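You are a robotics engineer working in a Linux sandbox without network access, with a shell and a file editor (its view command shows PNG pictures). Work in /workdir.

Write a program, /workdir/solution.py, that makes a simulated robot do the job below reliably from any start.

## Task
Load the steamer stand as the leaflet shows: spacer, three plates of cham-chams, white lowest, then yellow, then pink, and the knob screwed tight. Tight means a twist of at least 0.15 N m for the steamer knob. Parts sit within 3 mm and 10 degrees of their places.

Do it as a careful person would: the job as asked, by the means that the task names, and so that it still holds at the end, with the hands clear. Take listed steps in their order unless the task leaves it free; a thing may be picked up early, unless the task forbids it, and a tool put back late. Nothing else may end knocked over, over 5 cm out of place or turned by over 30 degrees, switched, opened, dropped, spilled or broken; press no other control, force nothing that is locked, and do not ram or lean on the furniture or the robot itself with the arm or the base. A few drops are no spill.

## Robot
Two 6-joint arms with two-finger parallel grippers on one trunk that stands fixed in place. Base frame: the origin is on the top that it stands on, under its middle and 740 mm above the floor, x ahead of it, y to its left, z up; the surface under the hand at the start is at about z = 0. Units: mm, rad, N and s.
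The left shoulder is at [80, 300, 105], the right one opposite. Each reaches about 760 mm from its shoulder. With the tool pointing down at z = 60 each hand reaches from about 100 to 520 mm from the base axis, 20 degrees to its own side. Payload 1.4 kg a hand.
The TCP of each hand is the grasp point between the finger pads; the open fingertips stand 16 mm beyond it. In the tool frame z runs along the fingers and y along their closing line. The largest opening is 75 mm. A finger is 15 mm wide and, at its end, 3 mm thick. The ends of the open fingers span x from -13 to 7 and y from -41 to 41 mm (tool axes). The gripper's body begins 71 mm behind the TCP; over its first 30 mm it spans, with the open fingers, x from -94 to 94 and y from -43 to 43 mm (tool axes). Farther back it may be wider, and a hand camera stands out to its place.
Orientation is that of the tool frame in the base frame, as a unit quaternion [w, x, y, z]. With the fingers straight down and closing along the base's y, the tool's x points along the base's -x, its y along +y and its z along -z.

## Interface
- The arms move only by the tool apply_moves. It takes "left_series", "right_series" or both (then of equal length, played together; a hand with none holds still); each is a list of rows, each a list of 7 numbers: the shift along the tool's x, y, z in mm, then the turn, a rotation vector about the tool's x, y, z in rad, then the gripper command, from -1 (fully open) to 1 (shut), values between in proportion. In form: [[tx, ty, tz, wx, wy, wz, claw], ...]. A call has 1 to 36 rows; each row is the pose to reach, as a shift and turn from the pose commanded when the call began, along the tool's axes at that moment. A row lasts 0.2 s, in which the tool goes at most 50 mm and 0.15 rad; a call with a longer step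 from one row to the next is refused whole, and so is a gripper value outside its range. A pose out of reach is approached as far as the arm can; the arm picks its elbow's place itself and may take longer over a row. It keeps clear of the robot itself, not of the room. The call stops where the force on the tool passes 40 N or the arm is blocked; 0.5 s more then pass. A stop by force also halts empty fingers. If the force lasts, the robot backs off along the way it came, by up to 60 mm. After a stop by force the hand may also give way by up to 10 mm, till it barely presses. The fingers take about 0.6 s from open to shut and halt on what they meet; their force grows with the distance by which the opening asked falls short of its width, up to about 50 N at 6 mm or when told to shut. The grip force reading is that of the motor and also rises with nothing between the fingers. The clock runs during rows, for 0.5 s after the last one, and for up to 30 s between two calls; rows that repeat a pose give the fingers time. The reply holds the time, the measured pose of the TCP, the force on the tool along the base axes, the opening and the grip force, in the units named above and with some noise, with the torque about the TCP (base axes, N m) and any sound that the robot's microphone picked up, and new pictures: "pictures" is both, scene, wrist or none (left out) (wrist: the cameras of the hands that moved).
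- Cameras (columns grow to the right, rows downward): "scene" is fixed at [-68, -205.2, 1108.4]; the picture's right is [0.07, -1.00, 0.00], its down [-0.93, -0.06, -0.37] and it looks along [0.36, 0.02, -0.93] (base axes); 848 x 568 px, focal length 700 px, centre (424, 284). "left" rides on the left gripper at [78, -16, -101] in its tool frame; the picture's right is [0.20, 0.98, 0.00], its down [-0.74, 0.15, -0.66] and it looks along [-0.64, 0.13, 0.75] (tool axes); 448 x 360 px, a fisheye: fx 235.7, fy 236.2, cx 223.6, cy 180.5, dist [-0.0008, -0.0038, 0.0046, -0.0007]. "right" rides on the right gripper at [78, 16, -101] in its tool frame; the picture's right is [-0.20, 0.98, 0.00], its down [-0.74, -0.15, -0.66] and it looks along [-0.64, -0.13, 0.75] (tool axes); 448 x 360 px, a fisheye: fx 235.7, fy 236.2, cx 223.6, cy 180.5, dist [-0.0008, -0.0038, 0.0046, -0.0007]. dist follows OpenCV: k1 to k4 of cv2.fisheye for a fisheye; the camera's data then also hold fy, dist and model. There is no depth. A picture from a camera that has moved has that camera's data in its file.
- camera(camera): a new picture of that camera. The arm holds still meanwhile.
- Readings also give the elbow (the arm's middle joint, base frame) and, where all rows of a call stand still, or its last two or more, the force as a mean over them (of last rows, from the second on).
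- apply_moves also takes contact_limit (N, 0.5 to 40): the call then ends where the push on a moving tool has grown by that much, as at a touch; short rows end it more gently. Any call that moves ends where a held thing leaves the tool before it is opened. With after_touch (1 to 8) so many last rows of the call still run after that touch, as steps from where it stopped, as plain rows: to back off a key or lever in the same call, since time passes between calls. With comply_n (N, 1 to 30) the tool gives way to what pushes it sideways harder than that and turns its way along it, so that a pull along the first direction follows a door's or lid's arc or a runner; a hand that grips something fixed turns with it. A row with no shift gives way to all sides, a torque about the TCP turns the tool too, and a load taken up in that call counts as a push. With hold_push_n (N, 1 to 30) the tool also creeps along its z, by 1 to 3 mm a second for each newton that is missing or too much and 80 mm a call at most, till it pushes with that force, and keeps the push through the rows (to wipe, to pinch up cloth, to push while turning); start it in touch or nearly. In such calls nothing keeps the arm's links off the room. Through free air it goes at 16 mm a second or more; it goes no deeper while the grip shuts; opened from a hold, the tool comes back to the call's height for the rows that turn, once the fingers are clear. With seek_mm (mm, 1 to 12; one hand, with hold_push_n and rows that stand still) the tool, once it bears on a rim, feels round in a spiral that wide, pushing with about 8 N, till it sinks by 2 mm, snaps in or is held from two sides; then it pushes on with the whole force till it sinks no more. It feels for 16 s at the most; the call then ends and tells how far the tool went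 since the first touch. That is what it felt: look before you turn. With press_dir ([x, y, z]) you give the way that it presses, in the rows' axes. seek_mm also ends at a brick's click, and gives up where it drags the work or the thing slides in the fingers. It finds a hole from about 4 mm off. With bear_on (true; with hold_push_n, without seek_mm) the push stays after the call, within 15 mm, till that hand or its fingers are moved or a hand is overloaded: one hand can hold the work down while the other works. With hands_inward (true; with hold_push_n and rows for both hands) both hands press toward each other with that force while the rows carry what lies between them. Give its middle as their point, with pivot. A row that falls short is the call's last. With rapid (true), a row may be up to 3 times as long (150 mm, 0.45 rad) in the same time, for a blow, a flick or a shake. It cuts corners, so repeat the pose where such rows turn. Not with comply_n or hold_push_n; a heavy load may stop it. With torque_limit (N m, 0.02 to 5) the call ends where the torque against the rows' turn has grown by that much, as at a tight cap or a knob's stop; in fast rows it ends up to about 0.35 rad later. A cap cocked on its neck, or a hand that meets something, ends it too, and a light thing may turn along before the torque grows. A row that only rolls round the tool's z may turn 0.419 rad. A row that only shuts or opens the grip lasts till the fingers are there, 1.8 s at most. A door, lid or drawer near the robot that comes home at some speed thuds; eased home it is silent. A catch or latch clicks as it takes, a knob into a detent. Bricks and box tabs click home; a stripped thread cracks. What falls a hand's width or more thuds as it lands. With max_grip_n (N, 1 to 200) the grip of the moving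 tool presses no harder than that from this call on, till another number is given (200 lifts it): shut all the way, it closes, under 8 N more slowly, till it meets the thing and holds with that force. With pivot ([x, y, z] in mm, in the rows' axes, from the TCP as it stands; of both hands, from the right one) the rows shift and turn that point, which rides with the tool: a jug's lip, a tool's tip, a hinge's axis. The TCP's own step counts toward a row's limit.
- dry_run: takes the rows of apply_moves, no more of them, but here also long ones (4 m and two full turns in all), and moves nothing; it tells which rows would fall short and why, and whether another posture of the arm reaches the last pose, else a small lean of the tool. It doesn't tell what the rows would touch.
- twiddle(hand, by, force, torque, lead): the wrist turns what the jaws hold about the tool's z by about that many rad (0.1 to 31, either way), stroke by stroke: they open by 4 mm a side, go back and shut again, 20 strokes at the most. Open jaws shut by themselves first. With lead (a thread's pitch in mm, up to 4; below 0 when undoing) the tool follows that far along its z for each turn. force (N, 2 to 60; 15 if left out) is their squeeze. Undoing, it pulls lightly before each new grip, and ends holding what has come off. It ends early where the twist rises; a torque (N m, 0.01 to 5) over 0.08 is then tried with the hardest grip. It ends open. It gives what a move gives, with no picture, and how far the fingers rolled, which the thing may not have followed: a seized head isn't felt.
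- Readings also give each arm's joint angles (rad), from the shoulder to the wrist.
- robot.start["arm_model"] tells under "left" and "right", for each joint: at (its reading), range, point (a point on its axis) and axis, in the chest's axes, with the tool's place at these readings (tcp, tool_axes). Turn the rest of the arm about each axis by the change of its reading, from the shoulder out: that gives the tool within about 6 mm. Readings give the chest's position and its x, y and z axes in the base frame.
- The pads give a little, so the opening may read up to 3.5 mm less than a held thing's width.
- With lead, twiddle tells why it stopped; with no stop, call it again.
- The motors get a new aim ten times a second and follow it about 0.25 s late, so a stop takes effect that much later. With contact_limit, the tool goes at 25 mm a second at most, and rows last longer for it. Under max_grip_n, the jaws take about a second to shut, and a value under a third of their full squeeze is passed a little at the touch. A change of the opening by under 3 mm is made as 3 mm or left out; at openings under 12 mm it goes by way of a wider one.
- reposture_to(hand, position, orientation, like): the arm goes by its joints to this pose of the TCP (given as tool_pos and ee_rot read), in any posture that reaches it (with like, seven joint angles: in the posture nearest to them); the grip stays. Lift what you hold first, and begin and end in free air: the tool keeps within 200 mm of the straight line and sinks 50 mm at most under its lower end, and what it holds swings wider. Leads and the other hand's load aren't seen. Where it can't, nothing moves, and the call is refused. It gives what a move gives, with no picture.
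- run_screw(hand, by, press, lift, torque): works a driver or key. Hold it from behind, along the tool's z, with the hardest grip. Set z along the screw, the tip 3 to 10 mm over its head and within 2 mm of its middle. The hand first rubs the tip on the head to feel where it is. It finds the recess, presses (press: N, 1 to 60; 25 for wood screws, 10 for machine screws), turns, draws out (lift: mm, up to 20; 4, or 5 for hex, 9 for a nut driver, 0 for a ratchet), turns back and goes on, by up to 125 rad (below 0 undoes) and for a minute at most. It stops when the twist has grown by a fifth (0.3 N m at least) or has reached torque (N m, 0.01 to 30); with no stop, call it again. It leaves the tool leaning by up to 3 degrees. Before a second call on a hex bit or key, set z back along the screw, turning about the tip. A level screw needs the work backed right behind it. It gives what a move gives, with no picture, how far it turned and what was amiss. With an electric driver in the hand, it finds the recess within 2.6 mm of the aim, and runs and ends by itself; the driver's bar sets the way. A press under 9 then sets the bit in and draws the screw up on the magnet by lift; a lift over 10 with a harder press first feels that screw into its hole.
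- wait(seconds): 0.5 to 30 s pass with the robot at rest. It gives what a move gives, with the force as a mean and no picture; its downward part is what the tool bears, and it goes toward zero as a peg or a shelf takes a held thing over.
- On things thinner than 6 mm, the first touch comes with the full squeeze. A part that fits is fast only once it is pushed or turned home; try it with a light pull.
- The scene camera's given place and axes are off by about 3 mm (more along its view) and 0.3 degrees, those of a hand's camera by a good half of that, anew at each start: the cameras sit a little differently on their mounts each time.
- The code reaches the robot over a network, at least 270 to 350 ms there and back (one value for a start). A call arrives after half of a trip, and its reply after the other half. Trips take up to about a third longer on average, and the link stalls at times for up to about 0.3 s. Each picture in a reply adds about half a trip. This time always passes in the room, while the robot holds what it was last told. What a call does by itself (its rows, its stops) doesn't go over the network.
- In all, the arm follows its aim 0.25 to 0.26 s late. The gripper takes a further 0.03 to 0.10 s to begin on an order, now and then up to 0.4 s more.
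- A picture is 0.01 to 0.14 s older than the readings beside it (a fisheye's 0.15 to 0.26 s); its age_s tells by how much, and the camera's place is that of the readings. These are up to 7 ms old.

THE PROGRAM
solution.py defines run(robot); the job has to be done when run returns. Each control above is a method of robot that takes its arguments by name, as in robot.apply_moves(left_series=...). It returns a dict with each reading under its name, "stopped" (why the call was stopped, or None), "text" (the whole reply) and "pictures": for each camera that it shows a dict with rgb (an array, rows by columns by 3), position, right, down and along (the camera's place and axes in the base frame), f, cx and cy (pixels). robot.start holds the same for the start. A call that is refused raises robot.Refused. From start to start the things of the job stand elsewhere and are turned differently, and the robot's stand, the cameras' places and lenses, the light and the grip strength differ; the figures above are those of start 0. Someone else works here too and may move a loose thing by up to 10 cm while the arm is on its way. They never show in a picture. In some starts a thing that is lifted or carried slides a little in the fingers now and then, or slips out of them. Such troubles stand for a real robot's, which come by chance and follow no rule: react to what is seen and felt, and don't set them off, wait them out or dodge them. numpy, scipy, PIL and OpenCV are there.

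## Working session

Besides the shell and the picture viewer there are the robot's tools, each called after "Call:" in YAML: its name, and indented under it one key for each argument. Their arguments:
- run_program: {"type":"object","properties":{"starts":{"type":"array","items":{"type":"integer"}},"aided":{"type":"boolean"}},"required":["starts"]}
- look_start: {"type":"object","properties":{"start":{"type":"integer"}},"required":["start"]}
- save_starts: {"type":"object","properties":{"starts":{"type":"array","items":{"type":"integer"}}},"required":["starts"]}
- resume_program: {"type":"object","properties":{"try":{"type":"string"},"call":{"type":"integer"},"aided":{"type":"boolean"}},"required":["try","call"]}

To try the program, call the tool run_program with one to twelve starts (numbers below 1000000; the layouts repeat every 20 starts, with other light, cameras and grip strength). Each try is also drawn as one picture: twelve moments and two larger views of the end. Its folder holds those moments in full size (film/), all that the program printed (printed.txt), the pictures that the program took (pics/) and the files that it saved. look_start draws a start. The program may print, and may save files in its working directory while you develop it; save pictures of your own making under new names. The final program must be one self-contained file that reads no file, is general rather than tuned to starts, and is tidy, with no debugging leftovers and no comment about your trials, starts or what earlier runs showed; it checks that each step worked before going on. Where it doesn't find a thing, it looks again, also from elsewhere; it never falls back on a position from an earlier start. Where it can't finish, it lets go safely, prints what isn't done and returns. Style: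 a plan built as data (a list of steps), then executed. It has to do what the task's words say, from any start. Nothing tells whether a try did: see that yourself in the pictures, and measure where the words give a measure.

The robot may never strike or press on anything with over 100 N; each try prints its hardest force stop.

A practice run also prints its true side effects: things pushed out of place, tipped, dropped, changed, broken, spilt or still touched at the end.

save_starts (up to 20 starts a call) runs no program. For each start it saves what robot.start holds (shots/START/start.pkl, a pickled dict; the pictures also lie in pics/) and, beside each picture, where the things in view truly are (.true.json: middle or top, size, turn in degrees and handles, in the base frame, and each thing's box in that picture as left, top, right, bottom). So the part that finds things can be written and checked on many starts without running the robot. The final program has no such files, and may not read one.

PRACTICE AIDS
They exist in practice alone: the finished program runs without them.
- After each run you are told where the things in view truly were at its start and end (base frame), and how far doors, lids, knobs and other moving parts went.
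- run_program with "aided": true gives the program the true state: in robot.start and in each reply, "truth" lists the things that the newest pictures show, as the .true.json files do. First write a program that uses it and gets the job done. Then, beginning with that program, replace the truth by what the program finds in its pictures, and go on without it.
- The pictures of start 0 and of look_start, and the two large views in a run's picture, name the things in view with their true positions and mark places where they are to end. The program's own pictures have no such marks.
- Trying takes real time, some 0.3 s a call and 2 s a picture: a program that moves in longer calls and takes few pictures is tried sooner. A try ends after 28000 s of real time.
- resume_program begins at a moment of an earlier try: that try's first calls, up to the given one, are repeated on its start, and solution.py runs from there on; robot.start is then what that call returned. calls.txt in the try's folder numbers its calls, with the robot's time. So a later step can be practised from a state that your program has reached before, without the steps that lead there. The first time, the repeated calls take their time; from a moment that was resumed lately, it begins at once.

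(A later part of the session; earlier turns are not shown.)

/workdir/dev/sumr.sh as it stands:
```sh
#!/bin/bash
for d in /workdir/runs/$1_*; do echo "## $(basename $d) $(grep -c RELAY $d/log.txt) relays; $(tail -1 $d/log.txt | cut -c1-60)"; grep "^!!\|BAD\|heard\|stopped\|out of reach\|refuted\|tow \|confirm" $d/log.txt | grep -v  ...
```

Call:
run_program:
  starts: [60,62,63,64,65,66,67,68]
  aided: true

```text
start 60: the program ran to its end; ended at 135 s after 44 calls; force stops 0; side effects: none; picture: runs/036_start60/film.png
truly, at the start (base frame, mm): steamer stand middle [359.0, -126.0, 84.0], turned 109.0 degrees; steamer plate middle [178.0, 81.0, 20.0], turned -114.0 degrees; white cham-cham middle [430.0, -227.0, 10.0], turned -18.0 degrees; white cham-cham middle [471.0, -519.0, 12.0], turned -85.0 degrees; white cham-cham middle [387.0, -356.0, 22.0], turned -42.0 degrees; white cham-cham middle [265.0, -413.0, 22.0], turned 170.0 degrees; steamer plate middle [247.0, 295.0, 20.0], turned -93.0 degrees; yellow cham-cham middle [258.0, -559.0, 10.0], turned 130.0 degrees; yellow cham-cham middle [225.0, -256.0, 12.0], turned 163.0 degrees; yellow cham-cham middle [208.0, -396.0, 10.0], turned -74.0 degrees; yellow cham-cham middle [199.0, -187.0, 10.0], turned 54.0 degrees; steamer plate middle [552.0, 55.0, 20.0], turned -84.0 degrees; pink cham-cham middle [151.0, -296.0, 10.0], turned -28.0 degrees; pink cham-cham middle [287.0, -279.0, 22.0], turned -88.0 degrees; pink cham-cham middle [367.0, -512.0, 16.0], turned -68.0 degrees; pink cham-cham middle [508.0, -376.0, 10.0], turned -75.0 degrees
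truly, at the end (base frame, mm): steamer stand middle [433.0, -110.0, 84.0], turned 109.0 degrees; spacer sleeve middle [114.0, -124.0, 12.0], turned -128.0 degrees; steamer plate middle [178.0, 81.0, 20.0], turned -114.0 degrees; white cham-cham middle [430.0, -227.0, 10.0], turned -18.0 degrees; white cham-cham middle [471.0, -519.0, 12.0], turned -85.0 degrees; white cham-cham middle [387.0, -356.0, 22.0], turned -42.0 degrees; white cham-cham middle [265.0, -413.0, 22.0], turned 170.0 degrees; steamer plate middle [247.0, 295.0, 20.0], turned -93.0 degrees; yellow cham-cham middle [258.0, -559.0, 10.0], turned 130.0 degrees; yellow cham-cham middle [225.0, -256.0, 12.0], turned 163.0 degrees; yellow cham-cham middle [208.0, -396.0, 10.0], turned -74.0 degrees; yellow cham-cham middle [199.0, -187.0, 10.0], turned 54.0 degrees; steamer plate middle [552.0, 55.0, 20.0], turned -84.0 degrees; pink cham-cham middle [151.0, -296.0, 10.0], turned -28.0 degrees; pink cham-cham middle [287.0, -279.0, 22.0], turned -88.0 degrees; pink cham-cham middle [367.0, -512.0, 16.0], turned -68.0 degrees
Traceback (most recent call last):
  File "solution.py", line 2425, in run
    log('==',k,stamp(job),step.what); save(job,'state%d.pkl'%k); perform(job,step,(Setback,robot.Refused))
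                                                                 ~~~~~~~^^^^^^^^^^^^^^^^^^^^^^^^^^^^^^^^^^
  File "solution.py", line 2302, in perform
    return step.action(job, *step.arguments)
           ~~~~~~~~~~~^^^^^^^^^^^^^^^^^^^^^^
  File "solution.py", line 2098, in survey
    self.find_small_things()
    ~~~~~~~~~~~~~~~~~~~~~~^^
  File "solution.py", line 1616, in find_small_things
    near = (gap(self.SPOTS, stand.at) < 500) & (self.SPOTS[:, 1] < stand.at[1] + 250)
                            ^^^^^^^^
AttributeError: 'NoneType' object has no attribute 'at'

start 62: the program ran to its end; ended at 1564 s after 766 calls; force stops 0; side effects: none; picture: runs/036_start62/film.png
truly, at the start (base frame, mm): steamer stand middle [343.0, 70.0, 84.0], turned -91.0 degrees; spacer sleeve middle [238.0, 18.0, 12.0], turned 56.0 degrees; steamer plate middle [338.0, 289.0, 20.0], turned -13.0 degrees; white cham-cham middle [498.0, -177.0, 10.0], turned 104.0 degrees; white cham-cham middle [145.0, -31.0, 10.0], turned 27.0 degrees; white cham-cham middle [294.0, -27.0, 10.0], turned -176.0 degrees; steamer plate middle [418.0, 510.0, 20.0], turned -156.0 degrees; yellow cham-cham middle [506.0, -270.0, 10.0], turned -170.0 degrees; yellow cham-cham middle [289.0, -231.0, 22.0], turned 16.0 degrees; yellow cham-cham middle [169.0, 144.0, 10.0], turned 18.0 degrees; yellow cham-cham middle [346.0, -82.0, 22.0], turned 49.0 degrees; steamer plate middle [577.0, 246.0, 20.0], turned -81.0 degrees; pink cham-cham middle [442.0, -210.0, 22.0], turned -106.0 degrees; pink cham-cham middle [211.0, -296.0, 10.0], turned 17.0 degrees; pink cham-cham middle [380.0, -205.0, 22.0], turned -151.0 degrees; pink cham-cham middle [463.0, -41.0, 10.0], turned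 -149.0 degrees
truly, at the end (base frame, mm): steamer stand middle [344.0, 70.0, 84.0], turned -91.0 degrees; steamer plate middle [343.0, 70.0, 135.0], turned 2.0 degrees; white cham-cham middle [346.0, 24.0, 49.0], turned -87.0 degrees; white cham-cham middle [297.0, 68.0, 48.0], turned -178.0 degrees; steamer plate middle [343.0, 70.0, 95.0], turned -178.0 degrees; yellow cham-cham middle [297.0, 69.0, 88.0], turned 3.0 degrees; yellow cham-cham middle [345.0, 26.0, 89.0], turned 93.0 degrees; steamer plate middle [344.0, 70.0, 55.0], turned -87.0 degrees; pink cham-cham middle [345.0, 23.0, 128.0], turned -87.0 degrees; pink cham-cham middle [389.0, 74.0, 128.0], turned 2.0 degrees; pink cham-cham middle [298.0, 68.0, 128.0], turned -176.0 degrees; pink cham-cham middle [346.0, -13.0, 10.0], turned -163.0 degrees; steamer knob middle [238.0, 78.0, 16.0], turned -51.0 degrees; dough board middle [363.0, -180.0, 6.0], turned -90.0 degrees; steamer leaflet middle [652.0, -114.0, 133.0], turned -89.0 degrees; tin cover middle [403.0, -475.0, 18.0], turned -90.0 degrees
lay the white cham-chams in it: the right hand was held up
lay the pink cham-chams in it: the left arm was held up on its way
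lay the pink cham-chams in it: no way to take hold of the pink cham-cham
lay the pink cham-chams in it: no way to take hold of the pink cham-cham
lay the pink cham-chams in it: no way to take hold of the pink cham-cham
lay the pink cham-chams in it: no way to take hold of the pink cham-cham
lay the pink cham-chams in it: no way to take hold of the pink cham-cham
lay the pink cham-chams in it: no way to take hold of the pink cham-cham
lay the pink cham-chams in it: no way to take hold of the pink cham-cham
lay the pink cham-chams in it: no way to take hold of the pink cham-cham
lay the pink cham-chams in it: no way to take hold of the pink cham-cham
lay the pink cham-chams in it: no way to take hold of the pink cham-cham
lay the pink cham-chams in it: no way to take hold of the pink cham-cham
lay the pink cham-chams in it: no way to take hold of the pink cham-cham
lay the pink cham-chams in it: no way to take hold of the pink cham-cham
lay the pink cham-chams in it: no way to take hold of the pink cham-cham
lay the pink cham-chams in it: no way to take hold of the pink cham-cham
lay the pink cham-chams in it: no way to take hold of the pink cham-cham
lay the pink cham-chams in it: no way to take hold of the pink cham-cham
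lay the pink cham-chams in it: no way to take hold of the pink cham-cham
lay the pink cham-chams in it: no way to take hold of the pink cham-cham
lay the pink cham-chams in it: no way to take hold of the pink cham-cham
lay the pink cham-chams in it: no way to take hold of the pink cham-cham
lay the pink cham-chams in it: no way to take hold of the pink cham-cham
lay the pink cham-chams in it: no way to take hold of the pink cham-cham
lay the pink cham-chams in it: no way to take hold of the pink cham-cham
STUCK too many setbacks

start 63: the program ran to its end; ended at 1972 s after 831 calls; force stops 0; side effects: none; picture: runs/036_start63/film.png
truly, at the start (base frame, mm): steamer stand middle [406.0, 89.0, 84.0], turned -91.0 degrees; spacer sleeve middle [348.0, -40.0, 12.0], turned 124.0 degrees; steamer plate middle [330.0, 280.0, 20.0], turned -86.0 degrees; white cham-cham middle [194.0, -185.0, 10.0], turned -60.0 degrees; white cham-cham middle [429.0, -77.0, 22.0], turned 52.0 degrees; white cham-cham middle [407.0, -331.0, 12.0], turned -87.0 degrees; steamer plate middle [356.0, 497.0, 20.0], turned 50.0 degrees; yellow cham-cham middle [503.0, -77.0, 10.0], turned -32.0 degrees; yellow cham-cham middle [283.0, -217.0, 22.0], turned 93.0 degrees; steamer plate middle [613.0, 262.0, 20.0], turned 103.0 degrees; pink cham-cham middle [359.0, -138.0, 22.0], turned 85.0 degrees; pink cham-cham middle [347.0, -200.0, 22.0], turned 153.0 degrees; pink cham-cham middle [497.0, -172.0, 17.0], turned 6.0 degrees; pink cham-cham middle [345.0, -276.0, 22.0], turned 156.0 degrees; steamer knob middle [247.0, 158.0, 16.0], turned 22.0 degrees; dough board middle [370.0, -193.0, 6.0], turned -87.0 degrees
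truly, at the end (base frame, mm): steamer stand middle [409.0, 93.0, 84.0], turned -104.0 degrees; steamer plate middle [408.0, 93.0, 135.0], turned -105.0 degrees; white cham-cham middle [397.0, 50.0, 49.0], turned -104.0 degrees; white cham-cham middle [453.0, 82.0, 49.0], turned -16.0 degrees; white cham-cham middle [363.0, 106.0, 48.0], turned -13.0 degrees; steamer plate middle [409.0, 93.0, 55.0], turned 75.0 degrees; yellow cham-cham middle [396.0, 50.0, 89.0], turned 77.0 degrees; yellow cham-cham middle [420.0, 138.0, 87.0], turned 74.0 degrees; yellow cham-cham middle [363.0, 105.0, 88.0], turned 165.0 degrees; yellow cham-cham middle [453.0, 82.0, 88.0], turned 165.0 degrees; steamer plate middle [408.0, 93.0, 95.0], turned 75.0 degrees; pink cham-cham middle [364.0, 106.0, 128.0], turned 164.0 degrees; pink cham-cham middle [453.0, 83.0, 128.0], turned 164.0 degrees; pink cham-cham middle [420.0, 138.0, 128.0], turned 75.0 degrees; pink cham-cham middle [397.0, 51.0, 129.0], turned -104.0 degrees; steamer knob middle [409.0, 93.0, 171.0], turned -31.0 degrees
put plate 2 on the stand: the left hand was held up
lay the pink cham-chams in it: the right hand was held up

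start 64: the program ran to its end; ended at 1736 s after 742 calls; force stops 0; side effects: none; picture: runs/036_start64/film.png
truly, at the start (base frame, mm): steamer stand middle [387.0, -105.0, 84.0], turned -88.0 degrees; spacer sleeve middle [247.0, -133.0, 12.0], turned -148.0 degrees; steamer plate middle [238.0, 97.0, 20.0], turned -163.0 degrees; white cham-cham middle [286.0, -73.0, 10.0], turned -71.0 degrees; white cham-cham middle [344.0, -514.0, 10.0], turned 26.0 degrees; white cham-cham middle [190.0, -378.0, 10.0], turned 94.0 degrees; white cham-cham middle [228.0, -275.0, 14.0], turned 143.0 degrees; steamer plate middle [368.0, 337.0, 20.0], turned -101.0 degrees; yellow cham-cham middle [207.0, -448.0, 10.0], turned -164.0 degrees; yellow cham-cham middle [346.0, -437.0, 22.0], turned 4.0 degrees; yellow cham-cham middle [473.0, -530.0, 10.0], turned -141.0 degrees; yellow cham-cham middle [494.0, -160.0, 10.0], turned -108.0 degrees; steamer plate middle [606.0, 69.0, 20.0], turned 115.0 degrees; pink cham-cham middle [447.0, -223.0, 10.0], turned -18.0 degrees; pink cham-cham middle [303.0, -245.0, 12.0], turned -141.0 degrees; pink cham-cham middle [374.0, -352.0, 22.0], turned 11.0 degrees
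truly, at the end (base frame, mm): steamer stand middle [385.0, -101.0, 84.0], turned -114.0 degrees; steamer plate middle [385.0, -100.0, 55.0], turned 155.0 degrees; white cham-cham middle [366.0, -143.0, 50.0], turned 67.0 degrees; white cham-cham middle [404.0, -58.0, 47.0], turned -115.0 degrees; steamer plate middle [385.0, -100.0, 95.0], turned -115.0 degrees; yellow cham-cham middle [342.0, -80.0, 88.0], turned -25.0 degrees; yellow cham-cham middle [404.0, -58.0, 87.0], turned -115.0 degrees; yellow cham-cham middle [366.0, -142.0, 89.0], turned -114.0 degrees; steamer plate middle [385.0, -101.0, 135.0], turned 66.0 degrees; pink cham-cham middle [367.0, -141.0, 129.0], turned -113.0 degrees; pink cham-cham middle [428.0, -118.0, 128.0], turned 157.0 degrees; pink cham-cham middle [342.0, -82.0, 128.0], turned -23.0 degrees; pink cham-cham middle [402.0, -58.0, 128.0], turned 67.0 degrees; steamer knob middle [385.0, -100.0, 171.0], turned -29.0 degrees; dough board middle [363.0, -380.0, 6.0], turned -90.0 degrees
put plate 2 on the stand: the plate is not where it was
lay the pink cham-chams in it: the hand cannot get down to the pink cham-cham

start 65: the program ran to its end; ended at 1857 s after 804 calls; force stops 0; side effects: none; picture: runs/036_start65/film.png
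truly, at the start (base frame, mm): steamer stand middle [359.0, 69.0, 84.0], turned -86.0 degrees; spacer sleeve middle [338.0, 192.0, 12.0], turned -127.0 degrees; steamer plate middle [229.0, 271.0, 20.0], turned -91.0 degrees; white cham-cham middle [406.0, -46.0, 10.0], turned 8.0 degrees; white cham-cham middle [171.0, 13.0, 10.0], turned 32.0 degrees; white cham-cham middle [300.0, -134.0, 22.0], turned -139.0 degrees; white cham-cham middle [510.0, -155.0, 10.0], turned 104.0 degrees; steamer plate middle [471.0, 510.0, 20.0], turned 52.0 degrees; yellow cham-cham middle [406.0, -145.0, 22.0], turned -19.0 degrees; yellow cham-cham middle [495.0, -241.0, 10.0], turned 93.0 degrees; yellow cham-cham middle [496.0, 38.0, 10.0], turned -105.0 degrees; yellow cham-cham middle [502.0, -89.0, 12.0], turned -12.0 degrees; steamer plate middle [453.0, 276.0, 20.0], turned -89.0 degrees; pink cham-cham middle [310.0, -44.0, 10.0], turned 39.0 degrees; pink cham-cham middle [220.0, -236.0, 10.0], turned 62.0 degrees; pink cham-cham middle [195.0, -105.0, 10.0], turned -90.0 degrees
truly, at the end (base frame, mm): steamer stand middle [366.0, 67.0, 84.0], turned -119.0 degrees; steamer plate middle [366.0, 67.0, 55.0], turned -119.0 degrees; white cham-cham middle [345.0, 28.0, 50.0], turned -119.0 degrees; white cham-cham middle [407.0, 45.0, 49.0], turned 150.0 degrees; steamer plate middle [365.0, 67.0, 135.0], turned 60.0 degrees; yellow cham-cham middle [327.0, 89.0, 88.0], turned -32.0 degrees; yellow cham-cham middle [406.0, 45.0, 88.0], turned 152.0 degrees; yellow cham-cham middle [343.0, 27.0, 90.0], turned 62.0 degrees; steamer plate middle [366.0, 67.0, 95.0], turned -119.0 degrees; pink cham-cham middle [325.0, 90.0, 128.0], turned -28.0 degrees; pink cham-cham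 middle [389.0, 108.0, 128.0], turned 62.0 degrees; pink cham-cham middle [344.0, 30.0, 129.0], turned -119.0 degrees; pink cham-cham middle [406.0, 44.0, 128.0], turned -30.0 degrees; steamer knob middle [366.0, 67.0, 171.0], turned -36.0 degrees; pot lid middle [208.0, -465.0, 10.0], turned 90.0 degrees; dough board middle [363.0, -180.0, 6.0], turned -90.0 degrees
lay the white cham-chams in it: the white cham-cham is not where it was

start 66: the program ran to its end; ended at 1744 s after 700 calls; force stops 0; side effects: none; picture: runs/036_start66/film.png
truly, at the start (base frame, mm): steamer stand middle [331.0, 65.0, 84.0], turned 175.0 degrees; steamer plate middle [262.0, 272.0, 20.0], turned -32.0 degrees; white cham-cham middle [198.0, -17.0, 10.0], turned 0.0 degrees; white cham-cham middle [252.0, -329.0, 10.0], turned -17.0 degrees; white cham-cham middle [514.0, -286.0, 10.0], turned -106.0 degrees; white cham-cham middle [206.0, -211.0, 10.0], turned 38.0 degrees; steamer plate middle [419.0, 518.0, 20.0], turned -91.0 degrees; yellow cham-cham middle [456.0, -128.0, 22.0], turned -30.0 degrees; yellow cham-cham middle [279.0, -156.0, 22.0], turned 106.0 degrees; yellow cham-cham middle [218.0, 54.0, 10.0], turned 127.0 degrees; yellow cham-cham middle [455.0, -29.0, 10.0], turned 178.0 degrees; steamer plate middle [530.0, 283.0, 20.0], turned -138.0 degrees; pink cham-cham middle [390.0, -149.0, 22.0], turned -34.0 degrees; pink cham-cham middle [506.0, -196.0, 10.0], turned 77.0 degrees; pink cham-cham middle [260.0, -45.0, 12.0], turned -1.0 degrees; pink cham-cham middle [203.0, -91.0, 10.0], turned 70.0 degrees
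truly, at the end (base frame, mm): steamer plate middle [337.0, 66.0, 55.0], turned -56.0 degrees; white cham-cham middle [363.0, 27.0, 47.0], turned -56.0 degrees; white cham-cham middle [299.0, 41.0, 48.0], turned 35.0 degrees; steamer plate middle [337.0, 66.0, 95.0], turned -146.0 degrees; yellow cham-cham middle [298.0, 40.0, 88.0], turned 35.0 degrees; yellow cham-cham middle [363.0, 28.0, 87.0], turned 123.0 degrees; steamer plate middle [337.0, 66.0, 135.0], turned 124.0 degrees; pink cham-cham middle [364.0, 28.0, 128.0], turned -56.0 degrees; pink cham-cham middle [299.0, 40.0, 128.0], turned 36.0 degrees; pink cham-cham middle [377.0, 93.0, 128.0], turned 36.0 degrees; pink cham-cham middle [313.0, 104.0, 129.0], turned 125.0 degrees; steamer knob middle [337.0, 66.0, 171.0], turned 6.0 degrees; pot lid middle [208.0, -465.0, 10.0], turned 90.0 degrees; dough board middle [363.0, -180.0, 6.0], turned -90.0 degrees; tin cover middle [403.0, -475.0, 18.0], turned -90.0 degrees; pot lid middle [208.0, -550.0, 10.0], turned 90.0 degrees

start 67: the program ran to its end; ended at 1190 s after 515 calls; force stops 0; side effects: none; picture: runs/036_start67/film.png
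truly, at the start (base frame, mm): steamer stand middle [423.0, -16.0, 84.0], turned 177.0 degrees; spacer sleeve middle [308.0, -104.0, 12.0], turned -92.0 degrees; steamer plate middle [199.0, 148.0, 20.0], turned -2.0 degrees; white cham-cham middle [351.0, -167.0, 22.0], turned -115.0 degrees; white cham-cham middle [515.0, -254.0, 10.0], turned -93.0 degrees; white cham-cham middle [268.0, -415.0, 12.0], turned -20.0 degrees; white cham-cham middle [455.0, -396.0, 22.0], turned -103.0 degrees; steamer plate middle [446.0, 416.0, 20.0], turned -126.0 degrees; yellow cham-cham middle [420.0, -200.0, 22.0], turned -34.0 degrees; yellow cham-cham middle [229.0, -201.0, 10.0], turned 102.0 degrees; yellow cham-cham middle [157.0, -42.0, 10.0], turned -22.0 degrees; yellow cham-cham middle [288.0, 18.0, 10.0], turned 114.0 degrees; steamer plate middle [509.0, 177.0, 20.0], turned -14.0 degrees; pink cham-cham middle [216.0, -400.0, 10.0], turned 42.0 degrees; pink cham-cham middle [259.0, -126.0, 10.0], turned 96.0 degrees; pink cham-cham middle [229.0, -325.0, 10.0], turned -89.0 degrees
truly, at the end (base frame, mm): steamer stand middle [425.0, -16.0, 84.0], turned 179.0 degrees; steamer plate middle [425.0, -16.0, 55.0], turned 6.0 degrees; white cham-cham middle [429.0, -62.0, 48.0], turned 95.0 degrees; white cham-cham middle [420.0, 31.0, 49.0], turned -84.0 degrees; white cham-cham middle [471.0, -11.0, 48.0], turned -172.0 degrees; white cham-cham middle [379.0, -21.0, 49.0], turned 7.0 degrees; steamer plate middle [446.0, 416.0, 20.0], turned -126.0 degrees; yellow cham-cham middle [419.0, -201.0, 22.0], turned -34.0 degrees; yellow cham-cham middle [229.0, -201.0, 10.0], turned 102.0 degrees; yellow cham-cham middle [157.0, -42.0, 10.0], turned -22.0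 degrees; yellow cham-cham middle [288.0, 18.0, 10.0], turned 114.0 degrees; steamer plate middle [509.0, 177.0, 20.0], turned -14.0 degrees; pink cham-cham middle [216.0, -400.0, 10.0], turned 42.0 degrees; pink cham-cham middle [259.0, -126.0, 10.0], turned 96.0 degrees; pink cham-cham middle [229.0, -325.0, 10.0], turned -89.0 degrees; pink cham-cham middle [149.0, -102.0, 10.0], turned -53.0 degrees
lay the white cham-chams in it: the right hand was held up
lay the white cham-chams in it: the right hand was held up
lay the white cham-chams in it: a white cham-cham does not sit in its pocket
lay the white cham-chams in it: a white cham-cham does not sit in its pocket
lay the white cham-chams in it: no way to take hold of the white cham-cham
lay the white cham-chams in it: no way to take hold of the white cham-cham
lay the white cham-chams in it: no way to take hold of the white cham-cham
lay the white cham-chams in it: no way to take hold of the white cham-cham
lay the white cham-chams in it: no way to take hold of the white cham-cham
lay the white cham-chams in it: no way to take hold of the white cham-cham
lay the white cham-chams in it: no way to take hold of the white cham-cham
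lay the white cham-chams in it: no way to take hold of the white cham-cham
lay the white cham-chams in it: no way to take hold of the white cham-cham
lay the white cham-chams in it: no way to take hold of the white cham-cham
lay the white cham-chams in it: no way to take hold of the white cham-cham
lay the white cham-chams in it: no way to take hold of the white cham-cham
lay the white cham-chams in it: no way to take hold of the white cham-cham
lay the white cham-chams in it: no way to take hold of the white cham-cham
lay the white cham-chams in it: no way to take hold of the white cham-cham
lay the white cham-chams in it: no way to take hold of the white cham-cham
lay the white cham-chams in it: no way to take hold of the white cham-cham
lay the white cham-chams in it: no way to take hold of the white cham-cham
lay the white cham-chams in it: no way to take hold of the white cham-cham
lay the white cham-chams in it: no way to take hold of the white cham-cham
lay the white cham-chams in it: no way to take hold of the white cham-cham
STUCK too many setbacks

start 68: the program ran to its end; ended at 1014 s after 438 calls; force stops 0; side effects: none; picture: runs/036_start68/film.png
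truly, at the start (base frame, mm): steamer stand middle [359.0, 75.0, 84.0], turned -81.0 degrees; spacer sleeve middle [191.0, 132.0, 12.0], turned -96.0 degrees; steamer plate middle [239.0, 287.0, 20.0], turned 33.0 degrees; white cham-cham middle [482.0, 99.0, 10.0], turned 113.0 degrees; white cham-cham middle [385.0, -119.0, 22.0], turned -66.0 degrees; white cham-cham middle [331.0, -50.0, 12.0], turned -175.0 degrees; steamer plate middle [407.0, 499.0, 20.0], turned 3.0 degrees; yellow cham-cham middle [142.0, 1.0, 10.0], turned -24.0 degrees; yellow cham-cham middle [234.0, -148.0, 22.0], turned -21.0 degrees; yellow cham-cham middle [302.0, -294.0, 22.0], turned 178.0 degrees; yellow cham-cham middle [385.0, -44.0, 10.0], turned 86.0 degrees; steamer plate middle [610.0, 232.0, 20.0], turned -90.0 degrees; pink cham-cham middle [247.0, -343.0, 10.0], turned 5.0 degrees; pink cham-cham middle [459.0, -319.0, 10.0], turned 54.0 degrees; pink cham-cham middle [423.0, 244.0, 10.0], turned 61.0 degrees; pink cham-cham middle [243.0, 70.0, 10.0], turned 82.0 degrees
truly, at the end (base frame, mm): steamer stand middle [359.0, 76.0, 84.0], turned -82.0 degrees; steamer plate middle [359.0, 76.0, 55.0], turned 0.0 degrees; white cham-cham middle [405.0, 78.0, 49.0], turned -179.0 degrees; white cham-cham middle [172.0, -246.0, 10.0], turned 157.0 degrees; steamer plate middle [407.0, 499.0, 20.0], turned 3.0 degrees; yellow cham-cham middle [142.0, 1.0, 10.0], turned -24.0 degrees; yellow cham-cham middle [234.0, -150.0, 22.0], turned -21.0 degrees; yellow cham-cham middle [302.0, -295.0, 22.0], turned 178.0 degrees; yellow cham-cham middle [385.0, -44.0, 10.0], turned 86.0 degrees; steamer plate middle [610.0, 232.0, 20.0], turned -90.0 degrees; pink cham-cham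 middle [247.0, -343.0, 10.0], turned 5.0 degrees; pink cham-cham middle [459.0, -319.0, 10.0], turned 54.0 degrees; pink cham-cham middle [423.0, 244.0, 10.0], turned 61.0 degrees; steamer knob middle [191.0, 76.0, 16.0], turned -61.0 degrees; dough board middle [319.0, -183.0, 6.0], turned -95.0 degrees; pot lid middle [208.0, -465.0, 10.0], turned 90.0 degrees
lay the white cham-chams in it: a white cham-cham does not sit in its pocket
lay the white cham-chams in it: no way to take hold of the white cham-cham
lay the white cham-chams in it: no way to take hold of the white cham-cham
lay the white cham-chams in it: no way to take hold of the white cham-cham
lay the white cham-chams in it: no way to take hold of the white cham-cham
lay the white cham-chams in it: no way to take hold of the white cham-cham
lay the white cham-chams in it: no way to take hold of the white cham-cham
lay the white cham-chams in it: no way to take hold of the white cham-cham
lay the white cham-chams in it: no way to take hold of the white cham-cham
lay the white cham-chams in it: no way to take hold of the white cham-cham
lay the white cham-chams in it: no way to take hold of the white cham-cham
lay the white cham-chams in it: no way to take hold of the white cham-cham
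lay the white cham-chams in it: no way to take hold of the white cham-cham
lay the white cham-chams in it: no way to take hold of the white cham-cham
lay the white cham-chams in it: no way to take hold of the white cham-cham
lay the white cham-chams in it: no way to take hold of the white cham-cham
lay the white cham-chams in it: no way to take hold of the white cham-cham
lay the white cham-chams in it: no way to take hold of the white cham-cham
lay the white cham-chams in it: no way to take hold of the white cham-cham
lay the white cham-chams in it: no way to take hold of the white cham-cham
lay the white cham-chams in it: no way to take hold of the white cham-cham
lay the white cham-chams in it: no way to take hold of the white cham-cham
lay the white cham-chams in it: no way to take hold of the white cham-cham
lay the white cham-chams in it: no way to take hold of the white cham-cham
lay the white cham-chams in it: no way to take hold of the white cham-cham
STUCK too many setbacks
```

```bash
cd /workdir/dev; ./sumr.sh 036 | grep -v "no way to take hold\|Traceback" | cut -c1-190
```

```text
## 036_start60 0 relays; 
## 036_start62 4 relays; !! [766 v170 t1563] STUCK too many setbacks
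   [214] stopped in row 6 (right hand): the held thing left the tool; the commanded pose is now the measured one
!! [215 v46 t519] lay the white cham-chams in it: the right hand was held up
[229 v51 t553] confirm white cham-cham [ 515. -116.   10.]
   [566] heard: thud stopped in row 10 (left hand): the held thing left the tool; the commanded pose is now the measured one
!! [567 v107 t1234] lay the pink cham-chams in it: the left arm was held up on its way
[581 v112 t1265] confirm pink cham-cham [347. -13.  10.]
[590 v115 t1278] confirm pink cham-cham [346. -13.  10.]
[599 v118 t1292] confirm pink cham-cham [347. -14.  10.]
[608 v121 t1314] confirm pink cham-cham [346. -12.  10.]
[615 v123 t1324] confirm pink cham-cham [346. -12.  10.]
[622 v125 t1333] confirm pink cham-cham [346. -13.  10.]
[629 v127 t1343] confirm pink cham-cham [346. -13.  10.]
[636 v129 t1353] confirm pink cham-cham [346. -13.  10.]
[645 v132 t1368] confirm pink cham-cham [347. -13.  10.]
[652 v134 t1378] confirm pink cham-cham [346. -13.  10.]
[661 v137 t1393] confirm pink cham-cham [347. -13.  10.]
[668 v139 t1403] confirm pink cham-cham [346. -13.  10.]
[675 v141 t1413] confirm pink cham-cham [346. -12.  10.]
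[682 v143 t1423] confirm pink cham-cham [346. -13.  10.]
[691 v146 t1437] confirm pink cham-cham [346. -13.  10.]
[698 v148 t1447] confirm pink cham-cham [346. -13.  10.]
[705 v150 t1457] confirm pink cham-cham [346. -13.  10.]
[712 v152 t1467] confirm pink cham-cham [346. -13.  10.]
[721 v155 t1482] confirm pink cham-cham [346. -13.  10.]
[730 v158 t1497] confirm pink cham-cham [347. -13.  10.]
[737 v160 t1507] confirm pink cham-cham [346. -13.  10.]
[746 v163 t1522] confirm pink cham-cham [347. -13.  10.]
[753 v165 t1532] confirm pink cham-cham [346. -13.  10.]
[764 v169 t1560] confirm pink cham-cham [346. -14.  10.]
!! [766 v170 t1563] STUCK too many setbacks
## 036_start63 6 relays; == end [831 v165 t1971] cpu 66
[182 v53 t467] confirm white cham-cham [ 116. -190.   10.]
   [325] stopped in row 6 (left hand): the held thing left the tool; the commanded pose is now the measured one
!! [326 v77 t808] put plate 2 on the stand: the left hand was held up
   [544] stopped in row 5 (right hand): the held thing left the tool; the commanded pose is now the measured one
!! [545 v115 t1245] lay the pink cham-chams in it: the right hand was held up
[582 v130 t1361] confirm pink cham-cham [ 500. -173.   13.]
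## 036_start64 5 relays; == end [742 v137 t1735] cpu 43
   [2] right hand out of reach, approached as far as the arm can: row 6 (row 6: joint 4 at its end (1 is at the shoulder); short by 10.0 mm and 0.052 rad)
[53 v22 t171] confirm pink cham-cham [ 297. -251.   13.]
!! [234 v58 t578] put plate 2 on the stand: the plate is not where it was
!! [488 v102 t1105] lay the pink cham-chams in it: the hand cannot get down to the pink cham-cham
## 036_start65 8 relays; == end [804 v155 t1856] cpu 50
!! [161 v46 t399] lay the white cham-chams in it: the white cham-cham is not where it was
## 036_start66 4 relays; == end [700 v137 t1743] cpu 49
## 036_start67 6 relays; !! [515 v120 t1189] STUCK too many setbacks
[66 v29 t206] confirm pink cham-cham [ 230. -323.   10.]
   [156] stopped in row 6 (right hand): the held thing left the tool; the commanded pose is now the measured one
!! [157 v44 t416] lay the white cham-chams in it: the right hand was held up
[163 v45 t425] confirm white cham-cham [ 504. -256.   13.]
   [249] stopped in row 6 (right hand): the held thing left the tool; the commanded pose is now the measured one
!! [250 v60 t599] lay the white cham-chams in it: the right hand was held up
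[256 v61 t608] confirm white cham-cham [ 446. -421.   13.]
!! [367 v85 t836] lay the white cham-chams in it: a white cham-cham does not sit in its pocket
[380 v90 t867] confirm white cham-cham [472.  -8.  48.]
!! [434 v103 t1008] lay the white cham-chams in it: a white cham-cham does not sit in its pocket
[473 v119 t1135] confirm white cham-cham [471. -10.  49.]
!! [515 v120 t1189] STUCK too many setbacks
## 036_start68 2 relays; !! [438 v109 t1014] STUCK too many setbacks
[51 v22 t154] confirm white cham-cham [ 173. -248.   13.]
[54 v23 t172] confirm pink cham-cham [ 248. -342.   10.]
[57 v24 t184] confirm yellow cham-cham [ 303. -293.   20.]
[57 v24 t184] confirm yellow cham-cham [ 233. -149.   24.]
!! [195 v50 t480] lay the white cham-chams in it: a white cham-cham does not sit in its pocket
[270 v63 t633] confirm white cham-cham [ 173. -247.   13.]
[278 v65 t654] confirm white cham-cham [ 171. -244.   13.]
[285 v67 t672] confirm white cham-cham [ 173. -246.   13.]
[292 v69 t686] confirm white cham-cham [ 172. -245.   13.]
[299 v71 t700] confirm white cham-cham [ 173. -245.   13.]
[306 v73 t715] confirm white cham-cham [ 173. -245.   13.]
[315 v76 t736] confirm white cham-cham [ 172. -245.   13.]
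[323 v78 t757] confirm white cham-cham [ 173. -244.   13.]
[331 v80 t779] confirm white cham-cham [ 173. -245.   13.]
[338 v82 t793] confirm white cham-cham [ 173. -245.   13.]
[346 v84 t814] confirm white cham-cham [ 172. -244.   13.]
[353 v86 t825] confirm white cham-cham [ 171. -244.   13.]
[360 v88 t837] confirm white cham-cham [ 172. -244.   13.]
[368 v90 t858] confirm white cham-cham [ 172. -245.   13.]
[376 v92 t880] confirm white cham-cham [ 172. -244.   13.]
[383 v94 t891] confirm white cham-cham [ 171. -244.   13.]
[390 v96 t902] confirm white cham-cham [ 172. -244.   13.]
[397 v98 t913] confirm white cham-cham [ 171. -244.   13.]
[404 v100 t925] confirm white cham-cham [ 172. -244.   13.]
[412 v102 t947] confirm white cham-cham [ 172. -245.   13.]
[420 v104 t967] confirm white cham-cham [ 172. -244.   13.]
[427 v106 t979] confirm white cham-cham [ 172. -244.   13.]
[435 v108 t1000] confirm white cham-cham [ 173. -245.   13.]
!! [438 v109 t1014] STUCK too many setbacks
```

```bash
cd /workdir/runs; for s in 67 68; do echo "#### $s"; sed -n '/== 4/,$p' 036_start$s/log.txt | grep -v "no way to\|opening" | cut -c1-190; done; echo "#### 62"; sed -n '/== 8/,$p' 036_start62/log.txt | grep -v "no way to\|opening\|down" | cut -c1-190 | tail -8
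```

```text
#### 67
== 4 [143 v42 t391] lay the white cham-chams in it
[145 v43 t395] take right white cham-cham at [ 516. -253.   10.] [  0. -15. -87. -27.] h82 t16 b-8 -> [420.  30.  48.] h54 t16 b-8 w24 cost 0.7
   down [0.  0.1 0.5]
   [156] stopped in row 6 (right hand): the held thing left the tool; the commanded pose is now the measured one
!! [157 v44 t416] lay the white cham-chams in it: the right hand was held up
[163 v45 t425] confirm white cham-cham [ 504. -256.   13.]
[165 v46 t430] take right white cham-cham askew at [ 269. -414.   13.] [0. 0. 0. 0.] h10 t-0 b0 -> [ 260. -442.   10.] h95 t-0 b0 w24 cost 3.7 RELAY
   down [ 0.7 -0.3 -2.3]
   v47 in hand [-1.3  0.   1.  -6.6 -1.3 -2. ] 22.8 est [ 262. -441.   54.] TRUE [ 261. -442.   54.] y60 t42
   down [-1.1 -0.2 -0.1]
   v48 put [ 262.8 -441.3   10. ] [ -7.   0.  -3. -20.] TRUE [ 261. -444.   12.] y58 t47
[188 v49 t470] take right white cham-cham askew at [ 352. -167.   22.] [  0. -22. -14. -19.] h41 t-0 b0 -> [ 338. -208.   22.] h-108 t-0 b0 w24 cost 3.7 RELAY
   down [ 0.4 -0.2  0.6]
   v50 in hand [ 0.2 -0.1  0.5  0.9 -0.1 -0.2] 23.8 est [ 340. -207.   70.] TRUE [ 339. -208.   70.] y90 t1
   down [0.2 0.  0. ]
   v51 put [ 337.1 -208.6   22. ] [ 25.  -8.  -5. -20.] TRUE [ 337. -209.   22.] y90 t0
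[205 v52 t507] take right white cham-cham at [ 337. -209.   22.] [  0. -33. -30. -45.] h-107 t-24 b0 -> [430. -61.  48.] h-116 t-24 b0 w24 cost 0.5
   down [ 0.1  0.3 -0.5]
   v53 in hand [ 1.2 -0.  -0.7  3.3 -5.9  1.2] 23.8 est [430. -59.  98.] TRUE [430. -61.  97.] y97 t1
   down [ 0.3 -0.2 -0.4]
[221 v55 t535] take right white cham-cham askew at [ 505. -256.   12.] [0. 0. 0. 0.] h1 t24 b0 -> [ 442. -286.   22.] h-78 t24 b0 w46 cost 6.3 RELAY
   down [ 0.2 -0.4  0.2]
   v56 in hand [ 0.6 -0.   1.1  1.  -2.6  0.2] 45.6 est [ 441. -286.   68.] TRUE [ 441. -289.   68.] y-165 t1
   down [-0.3  0.4  0.2]
   v57 put [ 442.1 -287.9   22. ] [  0.  -0. -13.  -1.] TRUE [ 442. -289.   22.] y-164 t0
[239 v59 t574] take right white cham-cham at [ 455. -395.   22.] [  0. -38. -12. -53.] h90 t16 b-8 -> [420.  30.  48.] h54 t16 b-8 w24 cost 0.7
   down [0.2 0.1 0.8]
   [249] stopped in row 6 (right hand): the held thing left the tool; the commanded pose is now the measured one
!! [250 v60 t599] lay the white cham-chams in it: the right hand was held up
[256 v61 t608] confirm white cham-cham [ 446. -421.   13.]
[258 v62 t611] take right white cham-cham at [ 442. -287.   22.] [  0. -27. -38. -32.] h12 t16 b-8 -> [420.  30.  48.] h54 t16 b-8 w24 cost 0.7
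   down [-0.5  0.1 -0.2]
   v63 in hand [ 0.6 -0.2  0.1 -4.  -2.3  0.7] 24.4 est [412.  27.  93.] TRUE [412.  27.  93.] y-83 t0
   down [ 0.  -0.3  0.2]
[274 v65 t642] take right white cham-cham askew at [ 448. -420.   11.] [0. 0. 0. 0.] h101 t-0 b0 -> [ 442. -364.   22.] h100 t-0 b0 w24 cost 4.4 RELAY
   down [-0.3  0.1 -0. ]
   v66 in hand [ 0.1 -0.1  0.5  0.3 -2.5  0.8] 23.8 est [ 440. -365.   66.] TRUE [ 440. -366.   66.] y-90 t1
   down [-0.6  0.1 -0.1]
   v67 put [ 441.6 -363.    22. ] [ 25.  -3.  -7. -20.] TRUE [ 441. -365.   22.] y-90 t0
[297 v68 t680] take right white cham-cham at [ 442. -363.   22.] [  0. -28. -32. -45.] h-82 t40 b0 -> [379. -20.  48.] h-35 t40 b0 w24 cost 1.2
   down [-0.  -0.7  0.7]
   v69 in hand [ 0.6 -0.2 -0.2  0.3 -0.7  1.6] 23.7 est [380. -22.  93.] TRUE [380. -22.  93.] y6 t0
   down [ 0.3  0.6 -0. ]
[322 v73 t734] take right white cham-cham at [ 262. -442.   12.] [-31.   0. -33. -35.] h3 t-8 b0 -> [ 260. -442.   10.] h-86 t32 b0 w46 cost 8.2 RELAY
   down [-0.4  0.3  0.6]
   v74 in hand [0. 0. 0. 0. 0. 0.] 45.5 est [ 260. -442.   59.] TRUE [ 259. -444.   59.] y-30 t7
   down [ 0.3 -0.4 -0.3]
   v75 put [ 259.2 -441.3   10. ] [  0.  -3. -10.  -4.] TRUE [ 259. -442.   10.] y-30 t0
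[341 v78 t773] take right white cham-cham at [ 259. -441.   10.] [  0. -24. -17. -22.] h6 t15 b16 -> [471. -10.  48.] h-29 t15 b16 w24 cost 2.3
   down [ 0.4  0.1 -0. ]
   v79 in hand [-0.   0.   0.2 -2.6 -2.8  0.5] 24.4 est [472. -23.  94.] TRUE [473. -24.  94.] y6 t3
   down [-0.1  0.1 -0.6]
!! [367 v85 t836] lay the white cham-chams in it: a white cham-cham does not sit in its pocket
[380 v90 t867] confirm white cham-cham [472.  -8.  48.]
[382 v91 t872] take right white cham-cham askew at [474.  -9.  49.] [0. 0. 0. 0.] h-113 t-32 b0 -> [260. -52.  10.] h83 t-32 b0 w46 cost 16.5 RELAY
   down [-0.3 -0.2 -0.6]
   v92 in hand [ 0.4 -0.8  0.8 -6.3  5.1 -3.5] 45.6 est [261. -52.  55.] TRUE [260. -53.  54.] y-136 t0
   down [-0.1 -0.3  0.3]
   v93 put [259.4 -52.2  10. ] [  0.  -8.  -4. -16.] TRUE [259. -53.  10.] y-136 t0
[407 v96 t941] take right white cham-cham at [259. -52.  10.] [  0. -26. -17. -39.] h-6 t15 b16 -> [471. -10.  48.] h-29 t15 b16 w24 cost 2.3
   down [0.3 0.1 0.4]
   v97 in hand [ 0.  -0.2  0.1 -5.4 -3.8  1.5] 24.6 est [472. -24.  92.] TRUE [472. -24.  93.] y-174 t0
   down [0.1 0.2 0.8]
!! [434 v103 t1008] lay the white cham-chams in it: a white cham-cham does not sit in its pocket
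[473 v119 t1135] confirm white cham-cham [471. -10.  49.]
!! [515 v120 t1189] STUCK too many setbacks
#### 68
== 4 [144 v39 t377] lay the white cham-chams in it
[144 v39 t377] take right white cham-cham at [ 312. -108.   22.] [  0. -55. -26. -39.] h-54 t40 b0 -> [313.  69.  48.] h-48 t40 b0 w24 cost 1.2
   down [ 0.5 -0.2  0.3]
   v40 in hand [ 1.  -0.2 -1.1 -1.6  1.6  5.6] 23.4 est [312.  67.  96.] TRUE [313.  68.  95.] y-172 t0
   down [-0.5 -0.5 -0.2]
[167 v44 t424] take right white cham-cham at [ 385. -120.   22.] [  0. -14. -52. -49.] h86 t40 b0 -> [365.  30.  48.] h52 t40 b0 w24 cost 1.2
   down [0.7 0.4 0.8]
   v45 in hand [-0.4 -0.1 -0.5  1.1 -0.1 -0.3] 23.4 est [365.  30.  94.] TRUE [365.  29.  94.] y-82 t0
   down [0.1 0.1 0.5]
!! [195 v50 t480] lay the white cham-chams in it: a white cham-cham does not sit in its pocket
[197 v50 t483] take right white cham-cham askew at [364.  32.  49.] [  0. -27. -72. -69.] h53 t40 b0 -> [ 338. -104.   22.] h-81 t40 b0 w24 cost 13.7 RELAY
   down [-0.   0.2  0.1]
   v51 in hand [-0.3 -0.2 -1.2  1.9  1.  -0.9] 23.4 est [ 336. -104.   69.] TRUE [ 336. -104.   69.] y135 t2
   down [0.5 0.2 0.3]
   v52 put [ 336.3 -103.7   22. ] [ 25. -11. -11. -13.] TRUE [ 335. -104.   22.] y134 t0
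[218 v53 t523] take left white cham-cham at [ 336. -104.   22.] [  0. -36. -36. -38.] h10 t16 b8 -> [404.  82.  49.] h41 t16 b8 w24 cost 1.1
   down [ 0.1  0.  -0. ]
   v54 in hand [ 0.4  0.7 -0.7  2.7 -1.7 -1.2] 24.4 est [404.  76.  96.] TRUE [405.  76.  96.] y-172 t0
   down [ 0.5 -0.5  0.8]
[241 v56 t568] take left white cham-cham at [482.  99.  10.] [  0. -17. -83. -17.] h-41 t-0 b8 -> [365.  30.  49.] h-40 t-0 b8 w24 cost 1.5
   down [ 0.  -0.2 -0.9]
   v57 in hand [-0.7  0.6  0.5  2.  -2.8  0.7] 24.2 est [359.  29.  94.] TRUE [359.  29.  94.] y98 t0
   down [ 0.4 -0.   0.4]
[270 v63 t633] confirm white cham-cham [ 173. -247.   13.]
[278 v65 t654] confirm white cham-cham [ 171. -244.   13.]
[285 v67 t672] confirm white cham-cham [ 173. -246.   13.]
[292 v69 t686] confirm white cham-cham [ 172. -245.   13.]
[299 v71 t700] confirm white cham-cham [ 173. -245.   13.]
[306 v73 t715] confirm white cham-cham [ 173. -245.   13.]
[315 v76 t736] confirm white cham-cham [ 172. -245.   13.]
[323 v78 t757] confirm white cham-cham [ 173. -244.   13.]
[331 v80 t779] confirm white cham-cham [ 173. -245.   13.]
[338 v82 t793] confirm white cham-cham [ 173. -245.   13.]
[346 v84 t814] confirm white cham-cham [ 172. -244.   13.]
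[353 v86 t825] confirm white cham-cham [ 171. -244.   13.]
[360 v88 t837] confirm white cham-cham [ 172. -244.   13.]
[368 v90 t858] confirm white cham-cham [ 172. -245.   13.]
[376 v92 t880] confirm white cham-cham [ 172. -244.   13.]
[383 v94 t891] confirm white cham-cham [ 171. -244.   13.]
[390 v96 t902] confirm white cham-cham [ 172. -244.   13.]
[397 v98 t913] confirm white cham-cham [ 171. -244.   13.]
[404 v100 t925] confirm white cham-cham [ 172. -244.   13.]
[412 v102 t947] confirm white cham-cham [ 172. -245.   13.]
[420 v104 t967] confirm white cham-cham [ 172. -244.   13.]
[427 v106 t979] confirm white cham-cham [ 172. -244.   13.]
[435 v108 t1000] confirm white cham-cham [ 173. -245.   13.]
!! [438 v109 t1014] STUCK too many setbacks
#### 62
[712 v152 t1467] confirm pink cham-cham [346. -13.  10.]
[721 v155 t1482] confirm pink cham-cham [346. -13.  10.]
[730 v158 t1497] confirm pink cham-cham [347. -13.  10.]
[737 v160 t1507] confirm pink cham-cham [346. -13.  10.]
[746 v163 t1522] confirm pink cham-cham [347. -13.  10.]
[753 v165 t1532] confirm pink cham-cham [346. -13.  10.]
[764 v169 t1560] confirm pink cham-cham [346. -14.  10.]
!! [766 v170 t1563] STUCK too many setbacks
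```

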